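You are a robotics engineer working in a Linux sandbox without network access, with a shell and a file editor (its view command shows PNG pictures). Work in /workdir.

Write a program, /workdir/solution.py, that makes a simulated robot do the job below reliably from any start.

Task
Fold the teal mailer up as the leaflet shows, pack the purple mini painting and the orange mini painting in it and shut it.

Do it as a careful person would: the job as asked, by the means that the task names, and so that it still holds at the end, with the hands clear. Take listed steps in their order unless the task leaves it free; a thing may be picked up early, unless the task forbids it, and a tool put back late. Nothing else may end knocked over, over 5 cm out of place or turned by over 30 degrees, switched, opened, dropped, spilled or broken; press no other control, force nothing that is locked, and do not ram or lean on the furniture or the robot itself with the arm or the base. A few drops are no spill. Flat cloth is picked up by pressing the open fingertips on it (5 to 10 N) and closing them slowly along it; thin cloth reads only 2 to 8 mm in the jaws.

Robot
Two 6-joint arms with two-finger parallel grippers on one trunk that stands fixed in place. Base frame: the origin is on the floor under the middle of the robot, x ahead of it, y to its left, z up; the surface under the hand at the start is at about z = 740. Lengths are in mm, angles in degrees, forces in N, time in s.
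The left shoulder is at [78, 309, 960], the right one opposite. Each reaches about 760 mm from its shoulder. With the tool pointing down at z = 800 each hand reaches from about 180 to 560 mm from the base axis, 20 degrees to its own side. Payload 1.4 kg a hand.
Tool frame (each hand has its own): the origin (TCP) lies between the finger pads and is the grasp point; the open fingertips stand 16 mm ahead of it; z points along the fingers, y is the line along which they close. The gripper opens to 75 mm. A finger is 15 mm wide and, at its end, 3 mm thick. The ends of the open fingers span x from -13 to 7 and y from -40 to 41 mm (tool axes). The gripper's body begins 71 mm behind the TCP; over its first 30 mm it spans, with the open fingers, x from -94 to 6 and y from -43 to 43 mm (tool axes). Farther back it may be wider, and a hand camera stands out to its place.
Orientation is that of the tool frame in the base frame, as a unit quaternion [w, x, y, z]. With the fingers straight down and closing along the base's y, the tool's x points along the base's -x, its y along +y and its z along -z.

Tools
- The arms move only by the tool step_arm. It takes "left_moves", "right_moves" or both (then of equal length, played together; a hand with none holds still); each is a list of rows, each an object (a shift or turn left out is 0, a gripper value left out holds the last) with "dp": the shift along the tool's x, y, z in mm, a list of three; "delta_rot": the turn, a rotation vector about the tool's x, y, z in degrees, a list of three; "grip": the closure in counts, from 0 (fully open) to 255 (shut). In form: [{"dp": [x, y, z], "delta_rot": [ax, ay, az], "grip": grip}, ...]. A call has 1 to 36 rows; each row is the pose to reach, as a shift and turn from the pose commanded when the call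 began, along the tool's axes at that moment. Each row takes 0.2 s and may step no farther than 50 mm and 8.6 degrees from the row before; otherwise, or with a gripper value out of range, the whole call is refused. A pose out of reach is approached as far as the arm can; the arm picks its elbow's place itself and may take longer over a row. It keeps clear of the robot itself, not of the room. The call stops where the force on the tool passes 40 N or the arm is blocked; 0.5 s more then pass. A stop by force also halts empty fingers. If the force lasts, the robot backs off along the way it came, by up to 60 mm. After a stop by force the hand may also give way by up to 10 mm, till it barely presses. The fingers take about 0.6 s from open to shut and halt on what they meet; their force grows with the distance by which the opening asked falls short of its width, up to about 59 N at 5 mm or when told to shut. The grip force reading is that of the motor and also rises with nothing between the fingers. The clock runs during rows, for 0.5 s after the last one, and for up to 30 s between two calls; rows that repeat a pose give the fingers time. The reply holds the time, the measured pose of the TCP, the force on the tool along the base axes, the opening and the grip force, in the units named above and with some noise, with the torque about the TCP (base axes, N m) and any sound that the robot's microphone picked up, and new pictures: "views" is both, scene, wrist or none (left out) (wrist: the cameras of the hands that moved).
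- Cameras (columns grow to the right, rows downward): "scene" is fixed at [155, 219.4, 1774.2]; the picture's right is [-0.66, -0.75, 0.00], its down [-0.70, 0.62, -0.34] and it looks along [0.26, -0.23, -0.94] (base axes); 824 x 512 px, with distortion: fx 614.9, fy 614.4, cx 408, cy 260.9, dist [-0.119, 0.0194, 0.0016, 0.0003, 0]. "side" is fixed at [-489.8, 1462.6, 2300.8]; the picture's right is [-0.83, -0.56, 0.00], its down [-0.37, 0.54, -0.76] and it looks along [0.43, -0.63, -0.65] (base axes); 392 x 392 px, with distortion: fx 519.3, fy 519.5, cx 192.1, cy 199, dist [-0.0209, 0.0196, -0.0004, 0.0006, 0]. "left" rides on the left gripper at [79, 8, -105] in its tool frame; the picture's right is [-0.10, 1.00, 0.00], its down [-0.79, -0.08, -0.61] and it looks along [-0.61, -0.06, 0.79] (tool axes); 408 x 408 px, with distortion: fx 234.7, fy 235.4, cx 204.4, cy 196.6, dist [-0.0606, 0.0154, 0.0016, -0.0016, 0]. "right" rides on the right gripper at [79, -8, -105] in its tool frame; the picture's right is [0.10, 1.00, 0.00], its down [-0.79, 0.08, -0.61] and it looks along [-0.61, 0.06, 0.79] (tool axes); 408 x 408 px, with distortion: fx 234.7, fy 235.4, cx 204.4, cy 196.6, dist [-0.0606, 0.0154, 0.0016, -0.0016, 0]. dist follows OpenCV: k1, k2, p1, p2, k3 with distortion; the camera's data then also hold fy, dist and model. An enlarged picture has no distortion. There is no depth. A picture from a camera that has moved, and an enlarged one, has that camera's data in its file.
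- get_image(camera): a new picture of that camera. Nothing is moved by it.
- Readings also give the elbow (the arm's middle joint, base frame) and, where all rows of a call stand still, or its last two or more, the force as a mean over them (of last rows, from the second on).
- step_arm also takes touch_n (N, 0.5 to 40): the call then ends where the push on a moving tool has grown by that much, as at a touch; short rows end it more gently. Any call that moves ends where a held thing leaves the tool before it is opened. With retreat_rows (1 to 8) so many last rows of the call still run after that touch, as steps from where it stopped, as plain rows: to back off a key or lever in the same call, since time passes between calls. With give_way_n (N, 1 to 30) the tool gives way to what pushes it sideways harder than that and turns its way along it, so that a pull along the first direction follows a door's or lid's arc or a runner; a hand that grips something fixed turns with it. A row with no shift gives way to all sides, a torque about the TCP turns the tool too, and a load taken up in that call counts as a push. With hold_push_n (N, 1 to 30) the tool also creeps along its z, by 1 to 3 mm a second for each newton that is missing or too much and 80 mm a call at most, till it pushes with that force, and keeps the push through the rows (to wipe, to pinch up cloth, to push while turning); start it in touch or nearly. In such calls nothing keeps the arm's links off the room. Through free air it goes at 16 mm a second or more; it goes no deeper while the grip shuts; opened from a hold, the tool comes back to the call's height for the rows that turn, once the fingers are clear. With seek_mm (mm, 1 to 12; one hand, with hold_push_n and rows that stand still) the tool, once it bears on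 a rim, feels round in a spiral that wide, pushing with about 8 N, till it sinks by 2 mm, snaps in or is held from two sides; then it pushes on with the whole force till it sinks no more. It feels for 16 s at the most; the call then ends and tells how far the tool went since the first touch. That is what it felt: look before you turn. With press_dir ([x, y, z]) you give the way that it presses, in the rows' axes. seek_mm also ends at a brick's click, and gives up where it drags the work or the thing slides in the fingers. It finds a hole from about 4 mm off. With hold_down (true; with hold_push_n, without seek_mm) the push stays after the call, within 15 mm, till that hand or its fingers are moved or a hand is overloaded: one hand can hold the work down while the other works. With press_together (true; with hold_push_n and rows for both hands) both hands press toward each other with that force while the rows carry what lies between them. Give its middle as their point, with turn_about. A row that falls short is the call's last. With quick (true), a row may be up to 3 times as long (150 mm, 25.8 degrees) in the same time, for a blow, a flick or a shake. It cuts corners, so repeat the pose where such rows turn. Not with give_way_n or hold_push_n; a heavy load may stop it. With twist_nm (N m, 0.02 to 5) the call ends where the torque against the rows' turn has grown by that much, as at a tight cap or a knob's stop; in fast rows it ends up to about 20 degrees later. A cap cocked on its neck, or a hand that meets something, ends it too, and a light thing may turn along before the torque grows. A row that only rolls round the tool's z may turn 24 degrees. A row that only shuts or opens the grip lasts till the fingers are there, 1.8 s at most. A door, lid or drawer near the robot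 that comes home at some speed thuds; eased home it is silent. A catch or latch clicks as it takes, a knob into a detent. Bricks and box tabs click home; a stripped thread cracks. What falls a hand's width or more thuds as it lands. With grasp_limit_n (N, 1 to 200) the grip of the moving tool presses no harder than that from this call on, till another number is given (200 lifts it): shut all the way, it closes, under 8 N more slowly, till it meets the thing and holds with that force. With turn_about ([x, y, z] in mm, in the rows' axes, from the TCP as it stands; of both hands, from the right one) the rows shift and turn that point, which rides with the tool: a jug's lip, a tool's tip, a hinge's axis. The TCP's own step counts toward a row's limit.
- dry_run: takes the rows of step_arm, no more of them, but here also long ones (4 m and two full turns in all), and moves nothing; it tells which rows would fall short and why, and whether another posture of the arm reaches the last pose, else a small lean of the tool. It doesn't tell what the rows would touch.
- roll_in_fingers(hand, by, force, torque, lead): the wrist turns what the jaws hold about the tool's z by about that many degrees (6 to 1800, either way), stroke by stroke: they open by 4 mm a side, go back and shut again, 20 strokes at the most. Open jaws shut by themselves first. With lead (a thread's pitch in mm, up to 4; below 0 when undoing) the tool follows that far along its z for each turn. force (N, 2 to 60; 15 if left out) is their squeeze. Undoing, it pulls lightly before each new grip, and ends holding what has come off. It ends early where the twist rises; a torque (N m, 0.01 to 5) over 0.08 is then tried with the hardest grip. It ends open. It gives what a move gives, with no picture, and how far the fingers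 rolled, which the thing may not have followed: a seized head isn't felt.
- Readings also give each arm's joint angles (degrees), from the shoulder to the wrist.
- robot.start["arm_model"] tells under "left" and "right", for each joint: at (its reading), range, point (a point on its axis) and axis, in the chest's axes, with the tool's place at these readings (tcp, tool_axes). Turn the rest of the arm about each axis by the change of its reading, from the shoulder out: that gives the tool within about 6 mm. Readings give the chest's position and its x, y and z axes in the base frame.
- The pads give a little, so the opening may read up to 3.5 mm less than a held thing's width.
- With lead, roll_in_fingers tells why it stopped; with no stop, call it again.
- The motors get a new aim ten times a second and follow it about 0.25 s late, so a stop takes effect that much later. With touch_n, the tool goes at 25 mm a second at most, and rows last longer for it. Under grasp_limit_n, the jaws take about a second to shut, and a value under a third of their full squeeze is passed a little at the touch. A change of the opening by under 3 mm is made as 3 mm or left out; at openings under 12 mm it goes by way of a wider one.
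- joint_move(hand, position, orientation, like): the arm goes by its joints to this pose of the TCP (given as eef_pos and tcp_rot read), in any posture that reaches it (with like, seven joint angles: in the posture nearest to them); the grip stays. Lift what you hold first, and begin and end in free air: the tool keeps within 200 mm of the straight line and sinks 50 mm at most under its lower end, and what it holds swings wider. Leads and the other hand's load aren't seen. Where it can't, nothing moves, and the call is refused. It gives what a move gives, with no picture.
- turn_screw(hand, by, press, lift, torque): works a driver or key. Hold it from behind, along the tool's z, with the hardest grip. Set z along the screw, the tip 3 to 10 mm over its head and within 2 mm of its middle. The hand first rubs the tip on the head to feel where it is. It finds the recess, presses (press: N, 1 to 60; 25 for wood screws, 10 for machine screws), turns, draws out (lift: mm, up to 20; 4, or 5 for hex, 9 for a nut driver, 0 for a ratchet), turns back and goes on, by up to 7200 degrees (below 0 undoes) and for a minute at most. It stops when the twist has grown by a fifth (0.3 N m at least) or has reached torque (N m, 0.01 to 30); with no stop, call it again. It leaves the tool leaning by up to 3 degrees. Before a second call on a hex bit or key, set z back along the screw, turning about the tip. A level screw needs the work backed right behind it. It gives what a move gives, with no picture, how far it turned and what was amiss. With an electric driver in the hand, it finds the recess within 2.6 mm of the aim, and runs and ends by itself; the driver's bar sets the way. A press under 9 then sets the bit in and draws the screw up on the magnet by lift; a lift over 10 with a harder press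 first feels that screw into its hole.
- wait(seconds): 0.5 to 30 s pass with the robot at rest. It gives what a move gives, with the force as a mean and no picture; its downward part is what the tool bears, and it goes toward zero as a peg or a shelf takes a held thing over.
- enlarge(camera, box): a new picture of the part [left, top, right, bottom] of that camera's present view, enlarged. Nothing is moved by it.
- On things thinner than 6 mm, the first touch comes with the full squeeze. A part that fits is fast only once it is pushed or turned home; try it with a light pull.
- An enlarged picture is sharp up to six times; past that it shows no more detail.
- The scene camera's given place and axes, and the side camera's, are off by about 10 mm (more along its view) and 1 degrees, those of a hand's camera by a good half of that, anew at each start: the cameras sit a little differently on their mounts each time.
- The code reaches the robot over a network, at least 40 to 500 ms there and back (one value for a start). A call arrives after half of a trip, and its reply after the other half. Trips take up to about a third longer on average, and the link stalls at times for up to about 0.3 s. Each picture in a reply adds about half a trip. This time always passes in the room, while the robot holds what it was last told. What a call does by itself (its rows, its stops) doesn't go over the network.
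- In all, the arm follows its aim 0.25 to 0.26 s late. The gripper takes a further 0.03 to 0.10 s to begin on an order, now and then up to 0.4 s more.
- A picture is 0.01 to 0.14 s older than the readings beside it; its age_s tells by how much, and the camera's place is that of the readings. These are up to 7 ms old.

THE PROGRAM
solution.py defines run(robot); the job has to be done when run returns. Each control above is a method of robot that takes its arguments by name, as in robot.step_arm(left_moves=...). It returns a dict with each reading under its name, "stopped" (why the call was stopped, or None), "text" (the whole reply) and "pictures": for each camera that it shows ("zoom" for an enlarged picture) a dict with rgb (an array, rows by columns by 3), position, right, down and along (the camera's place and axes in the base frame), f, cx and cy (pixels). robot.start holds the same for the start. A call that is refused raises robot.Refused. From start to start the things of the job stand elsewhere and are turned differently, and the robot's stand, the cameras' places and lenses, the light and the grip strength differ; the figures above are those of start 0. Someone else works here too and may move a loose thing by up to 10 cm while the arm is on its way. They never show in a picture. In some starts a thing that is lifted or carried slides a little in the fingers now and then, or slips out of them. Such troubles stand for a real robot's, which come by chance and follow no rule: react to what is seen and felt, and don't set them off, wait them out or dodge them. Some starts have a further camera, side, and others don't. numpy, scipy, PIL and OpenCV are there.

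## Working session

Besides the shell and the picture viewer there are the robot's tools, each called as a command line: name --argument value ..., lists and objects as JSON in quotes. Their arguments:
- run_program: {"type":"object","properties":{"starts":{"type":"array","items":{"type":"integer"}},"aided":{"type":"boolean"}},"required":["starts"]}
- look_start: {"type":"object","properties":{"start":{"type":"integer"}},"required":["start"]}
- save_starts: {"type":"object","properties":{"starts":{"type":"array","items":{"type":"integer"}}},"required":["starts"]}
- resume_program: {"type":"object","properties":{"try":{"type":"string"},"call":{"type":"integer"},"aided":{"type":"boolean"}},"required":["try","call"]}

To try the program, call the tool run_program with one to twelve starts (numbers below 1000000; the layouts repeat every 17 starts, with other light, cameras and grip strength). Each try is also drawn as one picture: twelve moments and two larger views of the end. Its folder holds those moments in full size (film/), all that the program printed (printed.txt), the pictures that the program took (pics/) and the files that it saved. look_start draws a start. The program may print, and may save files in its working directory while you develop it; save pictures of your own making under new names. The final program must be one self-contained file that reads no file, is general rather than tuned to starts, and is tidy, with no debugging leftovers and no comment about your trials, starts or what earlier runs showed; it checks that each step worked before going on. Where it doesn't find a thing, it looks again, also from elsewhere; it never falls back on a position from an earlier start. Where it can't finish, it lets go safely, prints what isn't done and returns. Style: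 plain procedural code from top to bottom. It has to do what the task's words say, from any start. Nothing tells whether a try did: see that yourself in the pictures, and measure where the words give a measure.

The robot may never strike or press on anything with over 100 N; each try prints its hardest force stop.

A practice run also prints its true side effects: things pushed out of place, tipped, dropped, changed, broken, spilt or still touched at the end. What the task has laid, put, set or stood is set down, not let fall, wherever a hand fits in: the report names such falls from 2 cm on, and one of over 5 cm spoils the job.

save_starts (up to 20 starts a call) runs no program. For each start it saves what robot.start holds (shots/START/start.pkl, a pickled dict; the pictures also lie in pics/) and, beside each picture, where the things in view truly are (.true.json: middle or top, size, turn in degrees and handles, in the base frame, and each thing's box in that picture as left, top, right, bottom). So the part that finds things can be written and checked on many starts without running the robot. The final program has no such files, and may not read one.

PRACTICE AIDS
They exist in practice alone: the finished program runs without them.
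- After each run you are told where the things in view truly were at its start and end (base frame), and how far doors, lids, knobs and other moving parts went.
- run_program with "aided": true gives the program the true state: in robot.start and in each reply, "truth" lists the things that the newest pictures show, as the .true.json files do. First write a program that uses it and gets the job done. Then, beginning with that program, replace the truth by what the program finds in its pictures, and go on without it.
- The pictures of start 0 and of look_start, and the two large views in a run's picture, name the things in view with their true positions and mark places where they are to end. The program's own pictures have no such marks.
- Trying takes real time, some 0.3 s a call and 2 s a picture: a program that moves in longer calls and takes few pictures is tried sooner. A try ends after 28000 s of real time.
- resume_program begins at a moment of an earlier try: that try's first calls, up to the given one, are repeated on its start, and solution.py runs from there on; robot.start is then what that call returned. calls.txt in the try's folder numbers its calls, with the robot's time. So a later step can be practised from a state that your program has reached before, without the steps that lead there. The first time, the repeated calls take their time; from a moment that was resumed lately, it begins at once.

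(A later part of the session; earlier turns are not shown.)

```bash
cd /workdir/dev; cat src/50_handle* src/90_main*
```

```text
def find_painting(colour):
    """Look for a painting from more and more places till it is seen whole."""
    stands = [None, (340, -200, 0), (420, -120, 0), (300, -280, -20), (330, -60, 20), (440, -260, 0)]
    partly = []
    for stand in stands:
        if stand:
            travel("right", way((*stand[:2], 930), rot(stand[2] * UP) @ rot([0, -4, 0]) @ DOWN, OPEN))
        for name in ("right", "scene"):
            seen = see_painting(photo(name), colour)
            if seen and seen[1] < 5:
                return seen[0]
            partly += [seen] if seen else []
    if not partly:
        raise Trouble("the %s painting was not found" % colour)
    return min(partly, key=lambda seen: seen[1])[0]


def painting_grasp(place, level=False):
    """The least slanted waypoint that takes a painting across its width, or None."""
    slants = [(0, 0)] if level else sorted(((a, b) for a in range(-15, 16, 5) for b in range(-35, 26, 5)),
                                           key=lambda slant: 3 * abs(slant[0]) + abs(slant[1]))
    for slant in slants:
        options = [way((place[0], place[1], TABLE + 5), rot(UP * (place[2] + flip)) @ DOWN @ rot([*slant, 0]), 68)
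                   for flip in (0, 180)]
        best = max(options, key=lambda w: margin("right", w))
        if min(margin("right", raised(best, z)) for z in (0, 70)) > 3:
            return best
    return None


def draw_in(place):
    """Draw a painting that can't be gripped where it lies toward a handier spot, by a fingertip on its top."""
    top, onward = vec(*place[:2], TABLE + PAINTING[2]), unit(vec(310 - place[0], -270 - place[1], 0))
    slants = ((vec(1, -.2, 0), 42), (vec(60, -420, top[2]) - top, 25), (vec(60, -420, top[2]) - top, 50))
    press = first_fit("right", [way(top, tool_axes(leaning(toward, lean), np.cross(UP, toward)) @ rot(-90 * UP), SHUT, -3 * UP)
                                for toward, lean in slants])
    hold_down("right", press)
    move({"right": [here("right", distance * onward, push=2 * onward - 3 * UP) for distance in (10, 60)]}, step=5)
    let_up("right")
    park("right")


def take_painting(colour, level=False):
    """Grip a painting where it lies. Returns its place and the grasp."""
    for _ in range(6):
        place = find_painting(colour)
        grasp = painting_grasp(place, level) or painting_grasp(place)
        if grasp is None:
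            draw_in(place)
            continue
        travel("right", raised(grasp, 70))
        seen = see_painting(photo("right"), colour)
        if not seen or seen[1] > 4 or np.linalg.norm(seen[0][:2] - place[:2]) > 25:
            park("right")
            continue
        place = seen[0]
        grasp = painting_grasp(place, level) or painting_grasp(place) or grasp
        travel("right", raised(grasp, 40))
        move({"right": [raised(grasp, 24)]})
        settle("right")
        move({"right": [grasp]}, step=8)
        move({"right": [dict(grasp, width=SHUT)]}, dwell=4, grasp_limit_n=GRIP)
        if holds_painting():
            return place, grasp
        move({"right": [dict(grasp, width=OPEN), raised(grasp, 70)]}, grasp_limit_n=200)
        park("right")
    raise Trouble("the %s painting could not be gripped" % colour)


def holds_painting():
    return abs(opening("right") - PAINTING[1] + 1) < 5 and S["reply"]["right_grip_force"] > GRIP / 4


def set_aside(colour):
    """Lay a painting by the table's right edge, clear of the folding and where it can be gripped upright."""
    aside = max(-335, S["table"]["right"] + 80)
    for _ in range(4):
        place = find_painting(colour)
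        inmost = (CORNERS @ rot([0, 0, place[2]]).T)[:, 1].max() + place[1]
        if inmost < aside + 40 and painting_grasp(place, level=True):
            S[colour] = place
            return
        other = find_painting("orange" if colour == "purple" else "purple")
        place, grasp = take_painting(colour)
        spots = [vec(x, aside) for x in range(int(max(280, S["table"]["near"] + 70)), 521, 10)]
        spot = max(spots, key=lambda s: min(np.linalg.norm(s - other[:2]), 135) - .01 * abs(s[0] - 520 * (colour == "orange")))
        goals = [dict(grasp, point=vec(*spot, TABLE + 5), axes=rot(UP * (flip - place[2])) @ grasp["axes"], width=SHUT)
                 for flip in (0, 180)]
        goal = max(goals, key=lambda w: margin("right", w))
        move({"right": [here("right", 24 * UP)]})
        move({"right": swing_path("right", here("right"), raised(goal, 24))}, step=20, turn=5)
        if holds_painting():
            move({"right": [dict(goal, push=-1.5 * UP)]}, step=6)
        move({"right": [here("right", width=70)]}, dwell=2, grasp_limit_n=200)
        move({"right": [here("right", 70 * UP)]})
        park("right")
    raise Trouble("the %s painting could not be set aside" % colour)


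# ---------------------------------------------------------------- sliding the blank

# Pairs of inside corners of the blank's outline that two fingertips can steer it by.
CORNER_PAIRS = [((-144, -64), (144, 64)), ((-144, 64), (144, -64)), ((-100, 123), (144, -64)), ((100, 123), (-144, -64)),
                ((-100, 123), (100, 123))]


def on_blank(place, x, y):
    return vec(place[0], place[1], TABLE) + rot([0, 0, place[2]]) @ vec(x, y, 0)


def slide_path(start, goal, count=12):
    """Places from start to goal that keep the blank short of the table's far limit."""
    outline = np.vstack([panel[3] for panel in PANELS.values()])
    first, last = on_blank(start, 0, 55), on_blank(goal, 0, 55)
    path = []
    for part in np.linspace(0, 1, count + 1):
        turn = start[2] + wrap(goal[2] - start[2]) * part
        x, y, _ = first + (last - first) * part - rot([0, 0, turn]) @ vec(0, 55, 0)
        farthest = x + (outline @ vec(cos(turn), -sin(turn))).max()
        path.append(vec(x - max(0, farthest - S["table"]["far"] + 10) * (0 < part < 1), y, turn))
    return path


def fingertip_tracks(hand, corner, path):
    """For several leans of a shut hand, waypoints that come down before a corner of the blank and follow it as far as they can."""
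    mouth = corner + np.sign(corner) * ((10, 3) if corner[1] > 100 else (6, 6))
    points = [on_blank(path[0], *mouth)] + [on_blank(place, *corner) for place in path]
    for lean, bearing in ((15, None), (20, 70), (20, 110), (22, 25), (25, None), (35, None), (45, None)):
        track = []
        for before, point in zip(points[:1] + points, points):
            toward = (vec(60, 420 * SIDE[hand], 0) - point) * (1, 1, 0) if bearing is None else vec(cos(bearing), SIDE[hand] * sin(bearing), 0)
            axes = tool_axes(leaning(toward, lean), np.cross(UP, toward if bearing and bearing < 90 else -toward))
            onward = (point - before) / (np.linalg.norm(point - before) + 1e-6)
            hard = way(point, axes, SHUT, 4 * onward - 2 * UP)
            if min(margin(hand, hard), margin(hand, raised(hard, 50))) < 3 or point[0] < S["table"]["near"] + 12:
                break
            track.append(dict(hard, push=1.6 * (onward - UP)))
        yield lean, track, [hand_balls(hand, waypoint, SHUT) for waypoint in track]


def plan_slide(path):
    """The two hands' tracks that take the blank farthest along a path, with the least lean."""
    best = 0, {}
    for pair in CORNER_PAIRS:
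        for corners in (pair, pair[::-1]):
            options = [fingertip_tracks(hand, corner, path) for hand, corner in zip(SIDE, corners)]
            for left, right in itertools.product(*options):
                count = ([arm_gap(*balls) > 5 for balls in zip(left[2], right[2])] + [False]).index(False)
                score = count - max(left[0], right[0]) / 12 - (left[0] + right[0]) / 100
                if count > 2 and (score > best[0] or not best[1]):
                    best = score, {"left": left[1][:count], "right": right[1][:count]}
    if not best[1]:
        raise Trouble("no corners of the blank can be reached")
    return best[1]


def steer(tracks):
    """Draw fingertips lightly over the table along their tracks, pulling as hard as friction asks."""
    pulls = {hand: np.zeros(3) for hand in tracks}
    stages = list(zip(*tracks.values()))
    for stage in stages + stages[-1:] * 3:
        move({hand: [dict(goal, push=goal["push"] + pulls[hand])] for hand, goal in zip(tracks, stage)}, step=8)
        lags = {hand: (goal["point"] - true_tip(hand)) * (1, 1, 0) for hand, goal in zip(tracks, stage)}
        print('   ', *[f"{h[0]} lag{lags[h][:2]} z{true_tip(h)[2]-TABLE:.1f} pull{np.linalg.norm(pulls[h]):.1f}" for h in tracks])
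        if stage is stages[-1] and max(map(np.linalg.norm, lags.values())) < 3:
            return
        for hand, lag in lags.items():
            pulls[hand] += .1 * lag
            pulls[hand] *= min(1, 4 / (np.linalg.norm(pulls[hand]) + 1e-6))


def slide_blank(goal):
    """Steer the blank to a place with a fingertip of each hand in a corner of its outline."""
    for _ in range(9):
        park("left", "right")
        locate("right")
        print('  slide from', S['place'], 'to', goal)
        x, y, turn = S["place"] - goal
        if -15 < x < 9 and abs(y) < 22 and abs(wrap(turn)) < 5:
            return
        path = slide_path(S["place"], goal)
        tracks = plan_slide(path)
        print('  plan', [(loc(t[0]['point']).round(), round(np.degrees(np.arccos(-t[0]['axes'][2,2]))), len(t)) for t in tracks.values()])
        for hand in SIDE:
            travel(hand, raised(tracks[hand][0], 50))
        locate("right")
        seen, S["place"] = S["place"], path[0]
        if np.linalg.norm(wrap(seen - path[0]) * (1, 1, 3)) > 15:
            S["place"] = seen
            continue
        for track in tracks.values():
            track[:2] = [carried(waypoint, seen) for waypoint in track[:2]]
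        move({hand: [raised(tracks[hand][0], 8)] for hand in SIDE})
        settle(*SIDE)
        move({hand: [dict(tracks[hand][0], push=-3 * UP)] for hand in SIDE}, step=4)
        steer({hand: track[1:] for hand, track in tracks.items()})
        move({hand: [eased(hand), raised(eased(hand), 50)] for hand in SIDE}, step=12)
        S["place"] = path[len(tracks["left"]) - 2]
    raise Trouble("the blank could not be slid into place")


# ---------------------------------------------------------------- the job

def begin(robot):
    S.update({"robot": robot, "reply": robot.start, "clicks": 0, "folds": {}, "scene error": np.zeros(6)})
    for hand in SIDE:
        S[hand] = dict(zero=np.zeros(6), mount=np.zeros(6), tip=TIP)
        take_over(hand)


def survey():
    """Find the blank, calibrate the arms and cameras on it, and measure the table."""
    for _ in range(3):
        find_blank()
        cameras = calibrate()
        if cameras:
            break
    else:
        raise Trouble("the arms could not be calibrated")
    left, right, scene = overviews()
    fitted, _, agree, _ = fit_camera(scene, S["place"])
    if agree > 60:
        S["scene error"] = np.r_[rotvec(scene["axes"].T @ fitted["axes"]), (fitted["position"] - scene["position"]) @ scene["axes"]]
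    measure_table(cameras + [left, right, shifted(scene, S["scene error"])])


def work_place():
    """Where the folding begins: front wall to the robot, and the lid clear of the far things."""
    table = S["table"]
    x = min(max(min(350, table["far"] - 295), table["near"] + 80), 375)
    return vec(x, max(-335, table["right"] + 80) + 355, -90)


def attempt(step, *arguments):
    """Do a step; if it goes wrong, free the hands and begin it again."""
    for _ in range(2):
        try:
            return step(*arguments)
        except Trouble as trouble:
            print("trying again, as", trouble)
            free_hands()
    return step(*arguments)


def folding_place():
    return vec(366, 20, -90)


def lay_out():
    slide_blank(work_place())


def raise_back_wall():
    for _ in range(8):
        look("right", "back", "right back ear")
        if fold("back") > 36:
            return
        if fold("back") > 12:
            stand_back_wall()
        elif fold("right back ear") > 11:
            start_back_wall()
        else:
            lift_back_ear()
    raise Trouble("the back wall would not come up")


def raise_front_wall():
    for _ in range(7):
        look("right", "front", "back", "right back ear")
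        if fold("front") > 73:
            return
        shift_mailer(vec(max(405, S["table"]["near"] + 120), work_place()[1], -66))
        if fold("front") > 12:
            crease_front_wall()
        else:
            start_front_wall()
    raise Trouble("the front wall would not come up")


def finish_back_wall():
    for _ in range(4):
        look("right", "back", "right back ear")
        if fold("back") > 72:
            return
        shift_mailer(folding_place())
        crease_back_wall()
    raise Trouble("the back wall would not stay up")


def turn_ears_in(hand):
    ears = {end: "%s %s ear" % (hand, end) for end in ("back", "front")}
    for _ in range(4):
        look(hand, "front", "back", *ears.values())
        ends = [end for end, name in ears.items() if fold(name) < 68]
        if not ends:
            return
        shift_mailer(folding_place())
        hold_side(OTHER[hand], (0, -20))
        for end in ends:
            fold_ear(hand, end)
        let_up(OTHER[hand])
    raise Trouble("the %s ears would not stay in" % hand)


def lock_side(hand):
    for _ in range(4):
        look(hand, *([] if locked(OTHER[hand]) or locked(hand) else ["front", "back"]))
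        if locked(hand):
            beside = [(-SIDE[hand] * x, y, 10) for x in (115, 130, 145) for y in (-30, 0, 30)]
            if not shows_card(photo(hand), beside):
                return
            for name in side_folds(0, 0, hand):
                del S["folds"][name]
        shift_mailer(folding_place())
        if not locked(OTHER[hand]) and min(fold("front"), fold("back")) < 77:
            right_walls()
            look(hand, "front", "back")
        roll_side(hand)
    raise Trouble("the %s side would not lock" % hand)


def pack_painting(colour, layer):
    for _ in range(3):
        look("right")
        shift_mailer(packing_place(), ["right"])
        if pack(colour, layer):
            return
    raise Trouble("the %s painting did not get into the box" % colour)


def turn_wings_in():
    """Crease the right wing and the flap while the left hand holds the lid, then the left wing likewise."""
    for _ in range(6):
        look("right", "lid", "flap", "right wing", "left wing")
        if min(fold("right wing"), fold("left wing")) > 77 and fold("flap") > 50:
            return
        shift_mailer(folding_place(), ["right"])
        if fold("right wing") > 77 and fold("flap") > 50:
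            park("left")
            clamp("right", pose("right", (30, -57, 44), 0, 46, -180, 32), 45, 40)
            bear_down("right", 14)
            crease("left", "left wing", wing_pusher("left"), 163, 92, 5.5)
            let_go("right", 10, 45)
            continue
        clamp("left", on_panel("lid", S["folds"], 62, 190, 20, 44, hand="left"), 85, 40)
        bear_down("left", 12)
        if fold("right wing") <= 77:
            crease("right", "right wing", wing_pusher("right"), 162, 92, 5.5)
        if fold("flap") <= 50:
            crease("right", "flap", flap_pusher, 112, 63, 6)
        let_go("left", 85)
    raise Trouble("the lid's wings and flap would not stay in")


def close_lid():
    for _ in range(4):
        look("right", "lid")
        if fold("lid") > 72:
            if shows_card(photo("right"), [(x, -70, 30) for x in range(-40, 41, 10)]):
                raise Trouble("the flap is outside the front wall")
            if press_lid("right"):
                return
        else:
            locate("right", ["flap"])
            shift_mailer(folding_place(), ["right"])
            shut_lid("left")
    raise Trouble("the lid would not shut")


STEPS = [
    ("finding the mailer", survey),
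    ("laying the purple painting aside", set_aside, "purple"),
    ("laying the orange painting aside", set_aside, "orange"),
    ("laying the blank out", lay_out),
    ("lifting the back wall", raise_back_wall),
    ("folding the front wall up", raise_front_wall),
    ("folding the back wall up", finish_back_wall),
    ("folding the right ears in", turn_ears_in, "right"),
    ("folding the left ears in", turn_ears_in, "left"),
    ("locking the right side", lock_side, "right"),
    ("locking the left side", lock_side, "left"),
    ("packing the purple painting", pack_painting, "purple", 0),
    ("packing the orange painting", pack_painting, "orange", 1),
    ("folding the wings and the flap in", turn_wings_in),
    ("shutting the lid", close_lid),
]


def run(robot):
    dev_start(robot)
    for index, (_, step, *arguments) in enumerate(STEPS):
        if SKIP(index): continue
        try:
            attempt(step, *arguments)
        except (Trouble, robot.Refused) as trouble:
            print("stopped, as", trouble)
            print("not done:", "; ".join(entry[0] for entry in STEPS[index:]))
            free_hands()
            return
        DONE(index)
    park("left", "right")
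    print("the mailer is folded, packed and shut")
```

```bash
cd /workdir/dev; cat src/60_fold*
```

```text
# ---------------------------------------------------------------- folding
#
# Every move below is written for the right hand on the mailer's right side;
# for the left hand it is mirrored.

def sided(hand, x, y, z):
    """A direction of the mailer's frame, mirrored for the left hand."""
    return along(-SIDE[hand] * x, y, z)


def pose(hand, point, bearing, lean, roll, width=SHUT, push=(0, 0, 0), tip=TIP):
    """A waypoint whose wrist leans toward a bearing (0 is outward, 90 toward the lid).

    At roll 0 the hand's camera is on the upper side, at -90 on the side of lesser bearings.
    """
    toward = sided(hand, cos(bearing), sin(bearing), 0)
    axes = tool_axes(leaning(toward, lean), np.cross(UP, toward)) @ rot(-SIDE[hand] * roll * UP)
    return way(at(0, 0, 0) + sided(hand, *point), axes, width, sided(hand, *push), tip)


def wait(seconds):
    call("wait", seconds=seconds)


def carried(waypoint, place):
    """The waypoint as it would be if the mailer stood at another place."""
    turn = rot((place[2] - S["place"][2]) * UP)
    return dict(waypoint, point=vec(*place[:2], TABLE) + turn @ (waypoint["point"] - at(0, 0, 0)), axes=turn @ waypoint["axes"])


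def go_home(hand, width):
    """Go where the hand's camera sees the whole mailer from the side."""
    place = vec(*S["place"][:2], np.clip(S["place"][2], -90, -60))
    lookouts = [pose(hand, (185, y, 165), -15, 15, 155, width) for y in range(-int(np.clip(place[0] - 295, 45, 70)), -150, -15)]
    travel(hand, first_fit(hand, [carried(lookout, place) for lookout in lookouts]))


def look(hand, *loose):
    """Measure the mailer's place and the named folds afresh; the front wall is seen between the open fingers."""
    park(OTHER[hand])
    go_home(hand, OPEN if "front" in loose else SHUT)
    locate(hand, loose)
    SEEN(loose)


def pinch_up(hand, crease, edge, outward, angle, sense, hold=6):
    """Start a fold on a flat panel; returns about the angle at which it is left standing.

    One fingertip presses beside the crease while the other closes on the panel's edge;
    the hand then rolls about the crease. sense is 1 if the tool's y is to point outward.
    """
    width = np.linalg.norm(vec(*edge) - vec(*crease)) + 1.5
    line = unit(sided(hand, *(vec(*edge) - vec(*crease)), 0))
    hinge = np.cross(sided(hand, *outward, 0), UP)
    sense *= -SIDE[hand]
    slip = np.zeros(3)

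    def grip(turn, jaws, press, share=0.0, height=0.0, out=0.0):
        """The outer fingertip bears a share of the press."""
        tilt = np.interp(turn, (10, 34), (0, 8))
        axes = rot(hinge * turn) @ tool_axes(-UP, sense * line) @ rot([0, -tilt, 0])
        offset = vec(0, sense * share * width, 0)
        point = at(0, 0, 3 + height) + sided(hand, *edge, 0) + (out - width) * line + slip + axes @ offset
        return way(point, axes, jaws, -press * UP, vec(5, -sense * width / 2, 16) + offset)

    travel(hand, grip(-5, width, 0, 1, 55, 6))
    locate(hand)
    move({hand: [grip(-5, width, 0, 1, 9, 6)]})
    settle(hand)
    against = grip(-5, width, 2, 1, 2, -2)
    move({hand: [grip(-5, width, 0, 1, 3, 6), grip(-5, width, 2, 1, 2, 6), against]}, step=2.5)
    catch_up({hand: against["point"]}, (1, 1, 0))
    slip += (true_tip(hand) - grip(-5, width, 2, 1)["point"]) * (1, 1, 0)
    move({hand: [grip(-2, width, 3, .6), grip(-2, width, 20, .4)]}, step=3, turn=1)
    move({hand: [grip(-2, width - 12, 20, .4)]}, grasp_limit_n=8)
    move({hand: [grip(-.5, width - 12, 20)]}, turn=.2)
    rep(hand)
    turns = [turn for turn in range(2, angle + 1, 2) if margin(hand, grip(turn, width, 20)) > 0]
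    move({hand: [grip(turn, width - 12, 20) for turn in turns]}, turn=2, grasp_limit_n=11)
    caught = opening(hand) > width - 11
    wait(hold if caught else .5)
    DBG('pinch', hand)
    move({hand: [grip(turn, width - 12, 20) for turn in turns[len(turns) // 2:][::-1]]})
    last = turns[len(turns) // 2]
    move({hand: [grip(last, width + 6, 10), grip(last, width + 6, 0, height=3)]}, grasp_limit_n=200)
    move({hand: [backed(here(hand), 45)]}, step=10)
    return .4 * turns[-1] if caught else 0


def first_fit(hand, options):
    """The first waypoint that the arm reaches with ease, else the one that it reaches best."""
    def ease(waypoint):
        return min(margin(hand, waypoint), margin(hand, raised(waypoint, 30)), 5)

    return max(options, key=ease)


def hold_down(hand, waypoint):
    """Pin the card to the table with the shut fingers."""
    travel(hand, raised(waypoint, 45))
    move({hand: [raised(waypoint, 8)]})
    settle(hand)
    move({hand: [raised(waypoint, 0), waypoint]}, step=3)


def let_up(hand):
    move({hand: [here(hand, push=-UP), here(hand, 8 * UP)]}, step=4)
    move({hand: [here(hand, 37 * UP)]})


def behind(name, folds, x, y, force):
    """Point just behind a folded panel, given on the flat blank, and a push on the panel there."""
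    axes, shift = panel_frames(np.zeros(3), folds)[name]
    return axes @ vec(x, y, HALF - 5) + shift - TABLE * UP, force * axes[:, 2]


def hold_side(hand, ys):
    """Pin a side wall that still lies flat."""
    hold_down(hand, first_fit(hand, [pose(hand, (146, y, 3), 0, 30, -90, push=(0, 0, -19)) for y in ys]))


def spatula(hand, point, bearing, lean, roll, push=(0, 0, 0), width=OPEN):
    """A waypoint for the tip of the lower finger of an open hand."""
    waypoint = pose(hand, point, bearing, lean, roll, width, push)
    return dict(waypoint, tip=vec(2, -np.sign(waypoint["axes"][2, 1]) * (width / 2 + 1.5), 16))


def back_lifter(angle, force=0.0, x=73):
    point, push = behind("back", {"back": angle}, x, np.interp(angle, (20, 60), (98, 104)), force)
    point[2] = max(point[2], 5)
    bearing, lean, roll = (np.interp(angle, (25, 50, 98), values) for values in ((-10, -10, 0), (66, 72, 72), (-90, -105, -145)))
    return spatula("right", point, bearing, lean, roll, push - (.15 * force, 0, 0))


def lift_back_ear():
    S["folds"]["right back ear"] = pinch_up("right", (85, 82), (137.6, 82), (1, 0), 40, -1)


def softness(hand):
    """Matrix of how many mm the tool's tip gives way for each N."""
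    arm = S[hand]
    torques = lever_arms(hand, arm_joints(hand, *arm["pose"])[0], arm["tip"])
    return 1000 * np.radians(torques.T @ (torques * (1 / STIFFNESS + FLEX)[:, None]))


def sweep(hand, pusher, angles, most=8, slack=5):
    """Push a panel round its crease, as hard as it takes for the fingertip to keep to its arc.

    The fingertip may stick to the card within slack of its place before it is dragged along.
    """
    force, drag = 1.0, np.zeros(3)
    for angle in angles:
        for _ in range(3):
            waypoint = pusher(angle, 1)
            normal = unit(waypoint["push"])
            drag -= normal * (normal @ drag)
            drag *= min(1 - slack / 15, (1 + .6 * force) / (np.linalg.norm(drag) + 1e-6))
            move({hand: [dict(waypoint, push=force * normal + drag)]}, step=6)
            lag = waypoint["point"] - true_tip(hand)
            behind_by = lag @ normal
            aside = lag - behind_by * normal
            lag -= aside * min(1, slack / (np.linalg.norm(aside) + 1e-6))
            more = .7 * np.linalg.solve(softness(hand) + np.eye(3), lag)
            force, drag = np.clip(force + more @ normal, 0, most), drag + more
            DBG2(angle, force, hand)
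            if behind_by < 5 or force == most:
                break
        if behind_by > 25:
            raise Trouble("a panel would not give way")


def on_panel(name, folds, x, y, slant, width, push=(0, 0, 0), hand="right"):
    """A waypoint that has a panel between the jaws at a point of the flat blank, the wrist toward a bearing."""
    axes, shift = panel_frames(S["place"], folds)[name]
    back = axes @ vec(-SIDE[hand] * cos(slant), sin(slant), 0)
    return way(axes @ vec(-SIDE[hand] * x, y, HALF) + shift, tool_axes(-back, -SIDE[hand] * axes[:, 2]), width, push)


def start_back_wall():
    """Take the back wall by its ear and bend it off the table."""
    def grip(angle, width, x=100, ear=32, down=0):
        return on_panel("right back ear", {"back": angle, "right back ear": ear}, x, 92, 10, width, -down * UP)

    entry = spatula("right", (150, 90, 5), 5, 60, -90, width=40)
    travel("right", raised(entry, 70))
    move({"right": [entry]})
    settle("right")
    move({"right": [spatula("right", (103, 91, 6), 10, 60, -90, width=40)]}, step=6)
    move({"right": [grip(0, width) for width in (30, 20, 10, 3)]}, step=3)
    move({"right": [grip(0, SHUT)]}, dwell=3, grasp_limit_n=GRIP)
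    DBG('grip', 'right')
    move({"right": [grip(angle, SHUT, down=min(3, angle / 8)) for angle in range(5, 56, 5)]}, turn=3)
    wait(6)
    DBG('held', 'right')
    move({"right": [grip(angle, SHUT, down=(angle - 25) / 10) for angle in range(50, 24, -5)]})
    move({"right": [grip(25, 24)]}, dwell=2, grasp_limit_n=200)
    move({"right": [grip(25, 24, x=170)]})
    S["folds"].update({"back": 24, "right back ear": 14})
    DBG('rest')


def stand_back_wall():
    """Lift the back wall by a finger slid under it."""
    hold_down("left", pose("left", (22, -10, 3), -35, 20, 150, push=(0, 0, -19)))
    first = max(5, S["folds"]["back"] - 12)
    travel("right", raised(back_lifter(first, x=160), 70))
    move({"right": [back_lifter(first, x=160)]})
    settle("right")
    move({"right": [back_lifter(first)]}, step=6)
    DBG('in', 'right')
    sweep("right", back_lifter, np.linspace(first + 14, 100, 10))
    wait(6)
    DBG('held', 'right', 'left')
    move({"right": [back_lifter(angle) for angle in range(90, 44, -5)]}, step=8)
    move({"right": [here("right", along(90, 0, 10))]})
    let_up("left")
    S["folds"]["back"] = 55
    DBG('rest')


def back_pusher(angle, force=0.0, out=0):
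    """Pushes high up, on the lid and its wing, where little force does it."""
    x, radius, bearing, lean = (np.interp(angle, (50, 75, 100, 125, 145), values) for values in (
        (104, 102, 88, 66, 58), (98, 112, 118, 114, 106), (0, 6, 15, 20, 20), (70, 68, 60, 45, 35)))
    point, push = behind("back", {"back": angle}, x + out, 56.5 + radius, force)
    return pose("right", point, bearing, lean, -90, push=push)


def front_pusher(angle, force=0.0, out=0):
    radius, lean = (np.interp(angle, (8, 36, 85, 143), values) for values in ((50, 52, 49, 47), (56, 57, 56, 48)))
    point, push = behind("front", {"front": angle}, 52, -56.5 - radius, force)
    return spatula("right", (point[0], point[1] - out, max(point[2], 2)), -45, lean, 108, push)


def start_front_wall():
    S["folds"]["front"] = pinch_up("right", (72, -56.5), (72, -119.3), (0, -1), 50, 1, hold=10)


def crease_front_wall():
    """Bend the front wall far over by a finger slid under its edge, well clear of the ear: bent, that would block it."""
    hold_down("left", pose("left", (0, 32, 3), 0, 42, -165, push=(0, -2, -15)))
    first = max(0, S["folds"]["front"] - 14)
    entry = front_pusher(first, out=25)
    travel("right", raised(entry, 60))
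    move({"right": [raised(entry, 5)]})
    settle("right")
    move({"right": [entry, front_pusher(first)]}, step=4)
    catch_up({"right": front_pusher(first)["point"]}, (1, 1, 0), 15)
    DBG('in', 'right')
    sweep("right", front_pusher, np.linspace(first + 14, 146, 15))
    wait(8)
    DBG('held', 'right', 'left')
    move({"right": [front_pusher(angle) for angle in range(140, 69, -5)]}, step=8)
    move({"right": [here("right", along(25, -5, 50))]})
    let_up("left")
    S["folds"]["front"] = 82
    DBG('rest')


def crease_back_wall():
    """Bend the back wall far over, so that it springs back to upright."""
    hold_side("left", range(-40, 41, 20))
    first = max(30, int(S["folds"]["back"]) - 10)
    travel("right", raised(back_pusher(first, out=50), 40))
    move({"right": [back_pusher(first, out=50), back_pusher(first)]}, step=10)
    DBG('in', 'right')
    sweep("right", back_pusher, np.linspace(first + 15, 144, 11), most=2)
    wait(8)
    DBG('held', 'right', 'left')
    move({"right": [back_pusher(angle) for angle in range(140, 74, -5)]}, step=12)
    move({"right": [here("right", along(70, 0, 20))]})
    let_up("left")
    S["folds"]["back"] = 84
    DBG('rest')


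def ear_pusher(hand, end):
    name = "right %s ear" % end
    slants = {"back": ((15, 12, 0, -15, -30, -45), (58,) * 6, (-76,) * 6),
              "front": ((-62, -50, -30, -18, -12, 0), (30, 36, 44, 46, 46, 46), (-82, -70, -60, -60, -58, -42))}[end]

    def pusher(angle, force=0.0):
        folds = {end: S["folds"][end] + 6 * cos(angle), name: angle}
        point, push = behind(name, folds, np.interp(angle, (0, 45), (128, 125)), 84 if end == "back" else -84, force)
        return pose(hand, point, *(np.interp(angle, (0, 45, 75, 100, 125, 155), values) for values in slants), push=push)

    return pusher


def fold_ear(hand, end):
    """Bend an ear far into the box, so that it springs back to the side's line."""
    name, pusher = "%s %s ear" % (hand, end), ear_pusher(hand, end)
    first = S["folds"].get(name, 0) - 14
    travel(hand, backed(pusher(first), 20))
    move({hand: [pusher(first)]}, step=10)
    sweep(hand, pusher, np.linspace(first + 24, 158, 9), most=2.5)
    wait(4)
    move({hand: [pusher(angle) for angle in range(150, 69, -10)]}, step=12)
    move({hand: [backed(here(hand), 40)]})
    S["folds"].update({name: 90, end: min(S["folds"][end], 66)})
    DBG('rest')


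def side_folds(outer, over, hand="right"):
    """Folds of a side whose inner wall is turned by an angle against its outer wall."""
    top = np.interp(over, (20, 60, 180), (0, 22, 90))
    return {hand + " outer": outer, hand + " top": top, hand + " inner": over - top}


def straddling(hand, lean, tilt):
    """Orientation that closes across a side wall, the wrist leaning outward and tilted toward the front."""
    wrist = sided(hand, sin(lean) * cos(tilt), -sin(tilt), cos(lean) * cos(tilt))
    return tool_axes(-wrist, SIDE[hand] * sided(hand, cos(lean), 0, -sin(lean)))


def side_roller(hand):
    """The upper fingertip lifts a side and turns it over; the lower one then backs the outer wall."""
    def pusher(angle, force=0.0):
        outer, over = (np.interp(angle, (0, 20, 42, 68, 94, 120, 146, 166, 271), values) for values in (
            (0, 0, 12, 30, 50, 70, 88, 91, 91), (0, 20, 30, 38, 44, 50, 58, 75, 180)))
        x, y = np.interp(angle, (120, 166, 271), (198, 191, 202)), np.interp(angle, (42, 120, 200, 260), (0, -15, -15, -10))
        upper, push = behind("right inner", side_folds(outer, over), x, y, force)
        upper[2] = max(upper[2], 2)
        lean = np.interp(angle, (20, 94, 146, 166, 190, 213, 236, 259), (53, 58, 54, 45, 31, 20, 10, 0))
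        axes = straddling(hand, lean, np.interp(angle, (42, 146, 180), (8, 30, 33)))
        width = min(np.interp(angle, (68, 120), (SHUT, 58)), (96 - upper[0]) / cos(lean) - 3 if angle > 146 else OPEN)
        tip = vec(2, -SIDE[hand] * (width / 2 + 1.5), 16)
        return way(at(0, 0, 0) + sided(hand, *upper), axes, width, sided(hand, *push), tip)

    return pusher


def clamp(hand, waypoint, distance, squeeze=GRIP):
    """Close the jaws on a standing panel, coming from a distance along the fingers."""
    travel(hand, backed(waypoint, distance))
    move({hand: [waypoint]}, step=12)
    move({hand: [dict(waypoint, width=SHUT)]}, dwell=4, grasp_limit_n=squeeze)
    if opening(hand) < .8:
        raise Trouble("the %s hand missed the card" % hand)


def bear_down(hand, press):
    """Press the mailer on the table by the panel that the hand holds."""
    move({hand: [here(hand, push=-press * UP)]})


def let_go(hand, distance=50, rise=0):
    move({hand: [dict(eased(hand), width=32)]}, dwell=2, grasp_limit_n=200)
    move({hand: [raised(backed(here(hand), distance), rise)]})


def front_grip(hands, places):
    """A hand that can follow the standing front wall to all the places, and its grip beside the notch."""
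    def ease(option):
        hand, grasp = option
        parked = hand_balls(OTHER[hand], parking(OTHER[hand]), OPEN)
        waypoints = [raised(carried(grasp, place), z) for place in places for z in (0, 40)]
        return min(min(margin(hand, w), 8 + arm_gap(hand_balls(hand, w, 40), parked) / 2) for w in waypoints)

    axes, shift = panel_frames(S["place"], {"front": np.clip(fold("front"), 76, 87)})["front"]
    return max(((hand, way(axes @ vec(-28 * sense, -98, HALF) + shift, tool_axes(axes[:, 1], sense * axes[:, 2]), 40))
                for hand in hands for sense in (1, -1)), key=ease)


def is_near(goal):
    change = goal - S["place"]
    return abs(change[0]) < 8 and abs(change[1]) < 22 and abs(wrap(change[2])) < 5


def shift_mailer(goal, hands=SIDE):
    """Slide the mailer to a place by its front wall, or by the back wall's ear while the front wall is down."""
    for _ in range(5):
        if is_near(goal):
            return
        places = np.linspace(S["place"], vec(*goal[:2], S["place"][2] + wrap(goal[2] - S["place"][2])), 6)
        if fold("front") > 64 or fold("back") > 64 or fold("right back ear") > 45:
            hand, grasp = front_grip(hands, places)
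        else:
            hand, grasp = "right", on_panel("right back ear", {"back": fold("back"), "right back ear": 32}, 114, 92, 10, 46)
        park(OTHER[hand])
        clamp(hand, grasp, 50)
        path = [dict(carried(grasp, place), width=SHUT, push=-UP) for place in places]
        move({hand: path}, step=8)
        catch_up({hand: path[-1]["point"]}, (1, 1, 0), 15)
        let_go(hand)
        S["place"] = places[-1]
        look(hand, *([] if locked("right") else ["front", "back"]))
    raise Trouble("the mailer could not be slid into place")


def locked(hand):
    return hand + " outer" in S["folds"]


def right_walls():
    """Set the end walls upright again, after folding their ears has leant them outward."""
    _, grasp = front_grip(["left"], [S["place"]])
    park("right")
    clamp("left", grasp, 45)
    turn, hinge = rot(along(-1, 0, 0) * (90 - np.clip(fold("front"), 76, 87))), at(0, -56.5, HALF)
    move({"left": [way(hinge + turn @ (grasp["point"] - hinge), turn @ grasp["axes"], SHUT, -8 * UP)]})
    S["folds"]["front"] = 88
    travel("right", back_pusher(50, out=50))
    move({"right": [back_pusher(50), back_pusher(75, .4), back_pusher(98, .8)]}, step=9, dwell=3)
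    DBG('held', 'right')
    move({"right": [back_pusher(76), back_pusher(76, out=60)]}, step=12)
    let_go("left")
    S["folds"].update(front=81, back=81)


def lid_holder(hand, back, width, press=0.0, tipped=0.0):
    """A waypoint that holds the lid by an upper corner, the box tipped toward this hand."""
    turn, edge = rot(np.cross(UP, sided(hand, 1, 0, 0)) * tipped), at(0, 0, 0) + sided(hand, 88, 0, 0)
    folds = {"back": min(back, 90), "lid": max(back - 90, 0)}
    level = on_panel("lid", folds, 60, 208, 20, width, -press * UP, hand)
    return dict(level, point=edge + turn @ (level["point"] - edge), axes=turn @ level["axes"])


def hold_lid(hand):
    """Hold the box by its lid, leaning back so far that a side can pass the lid's wing."""
    clamp(hand, lid_holder(hand, fold("back"), 50), 85, 30)
    move({hand: [lid_holder(hand, 86, SHUT, 3)]}, step=5)
    S["folds"]["back"] = 86


def seat_tabs(hand, clicks):
    """Squeeze the inner wall upright, rocking its tabs over the base, then press them home till both have clicked."""
    def squeeze(x, lean, width):
        return way(at(0, 0, 0) + sided(hand, x, -8, 21), straddling(hand, lean, 33), width)

    move({hand: [squeeze(79, 0, 20), squeeze(81, 4, 12)]}, turn=2, grasp_limit_n=25)
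    for lean, force in ((8, 25), (13, 32), (17, 40)):
        move({hand: [squeeze(83, lean, SHUT)]}, turn=2, dwell=3, grasp_limit_n=force)
        move({hand: [squeeze(85, -3, SHUT)]}, turn=2, dwell=1)
        rep(hand)
        if opening(hand) < 11:
            break
    truth('squeezed')
    wall = true_tip(hand)
    top = way(wall + sided(hand, -1, -12, TABLE + 67 - wall[2]), straddling(hand, 0, 26), SHUT)
    move({hand: [dict(eased(hand), width=24)]}, dwell=2, grasp_limit_n=200)
    move({hand: [dict(raised(top, 14), width=24)]}, step=10)
    move({hand: [raised(top, 6)]}, dwell=2)
    settle(hand)
    move({hand: [top, dict(top, push=-7 * UP)]}, step=3, dwell=1)
    if S["clicks"] < clicks + 2:
        move({hand: [dict(top, push=-16 * UP)]}, dwell=2)
    DBG('pressed', hand)
    let_up(hand)


def roll_side(hand):
    """Raise a side, roll its inner wall over the ears and lock its tabs in the base."""
    holder, roller, clicks = OTHER[hand], side_roller(hand), S["clicks"]

    def low(x, z):
        return dict(roller(0), point=at(0, 0, 0) + sided(hand, x, 0, z))

    travel(hand, low(240, 40))
    hold_lid(holder)
    move({hand: [low(238, 6)], holder: [lid_holder(holder, 86, SHUT, 0, 7)]}, step=8, turn=2)
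    settle(hand)
    DBG('tipped', holder)
    move({hand: [low(203, 5)]}, step=6)
    move({hand: [roller(34, .5)], holder: [lid_holder(holder, 86, SHUT, 1)]}, step=5, turn=2)
    move({holder: [lid_holder(holder, 86, SHUT, 6)]})
    sweep(hand, roller, np.linspace(46, 152, 10), most=6, slack=0)
    DBG('passed', hand)
    move({holder: [lid_holder(holder, 90 if locked(holder) else 94, SHUT, 6)]}, step=5)
    sweep(hand, roller, np.linspace(164, 259, 9), most=5, slack=0)
    DBG('rolled', hand)
    seat_tabs(hand, clicks)
    if S["clicks"] > clicks:
        S["folds"].update(side_folds(90, 180, hand), front=88, back=90)
    let_go(holder, 85)
    DBG('rest')
```

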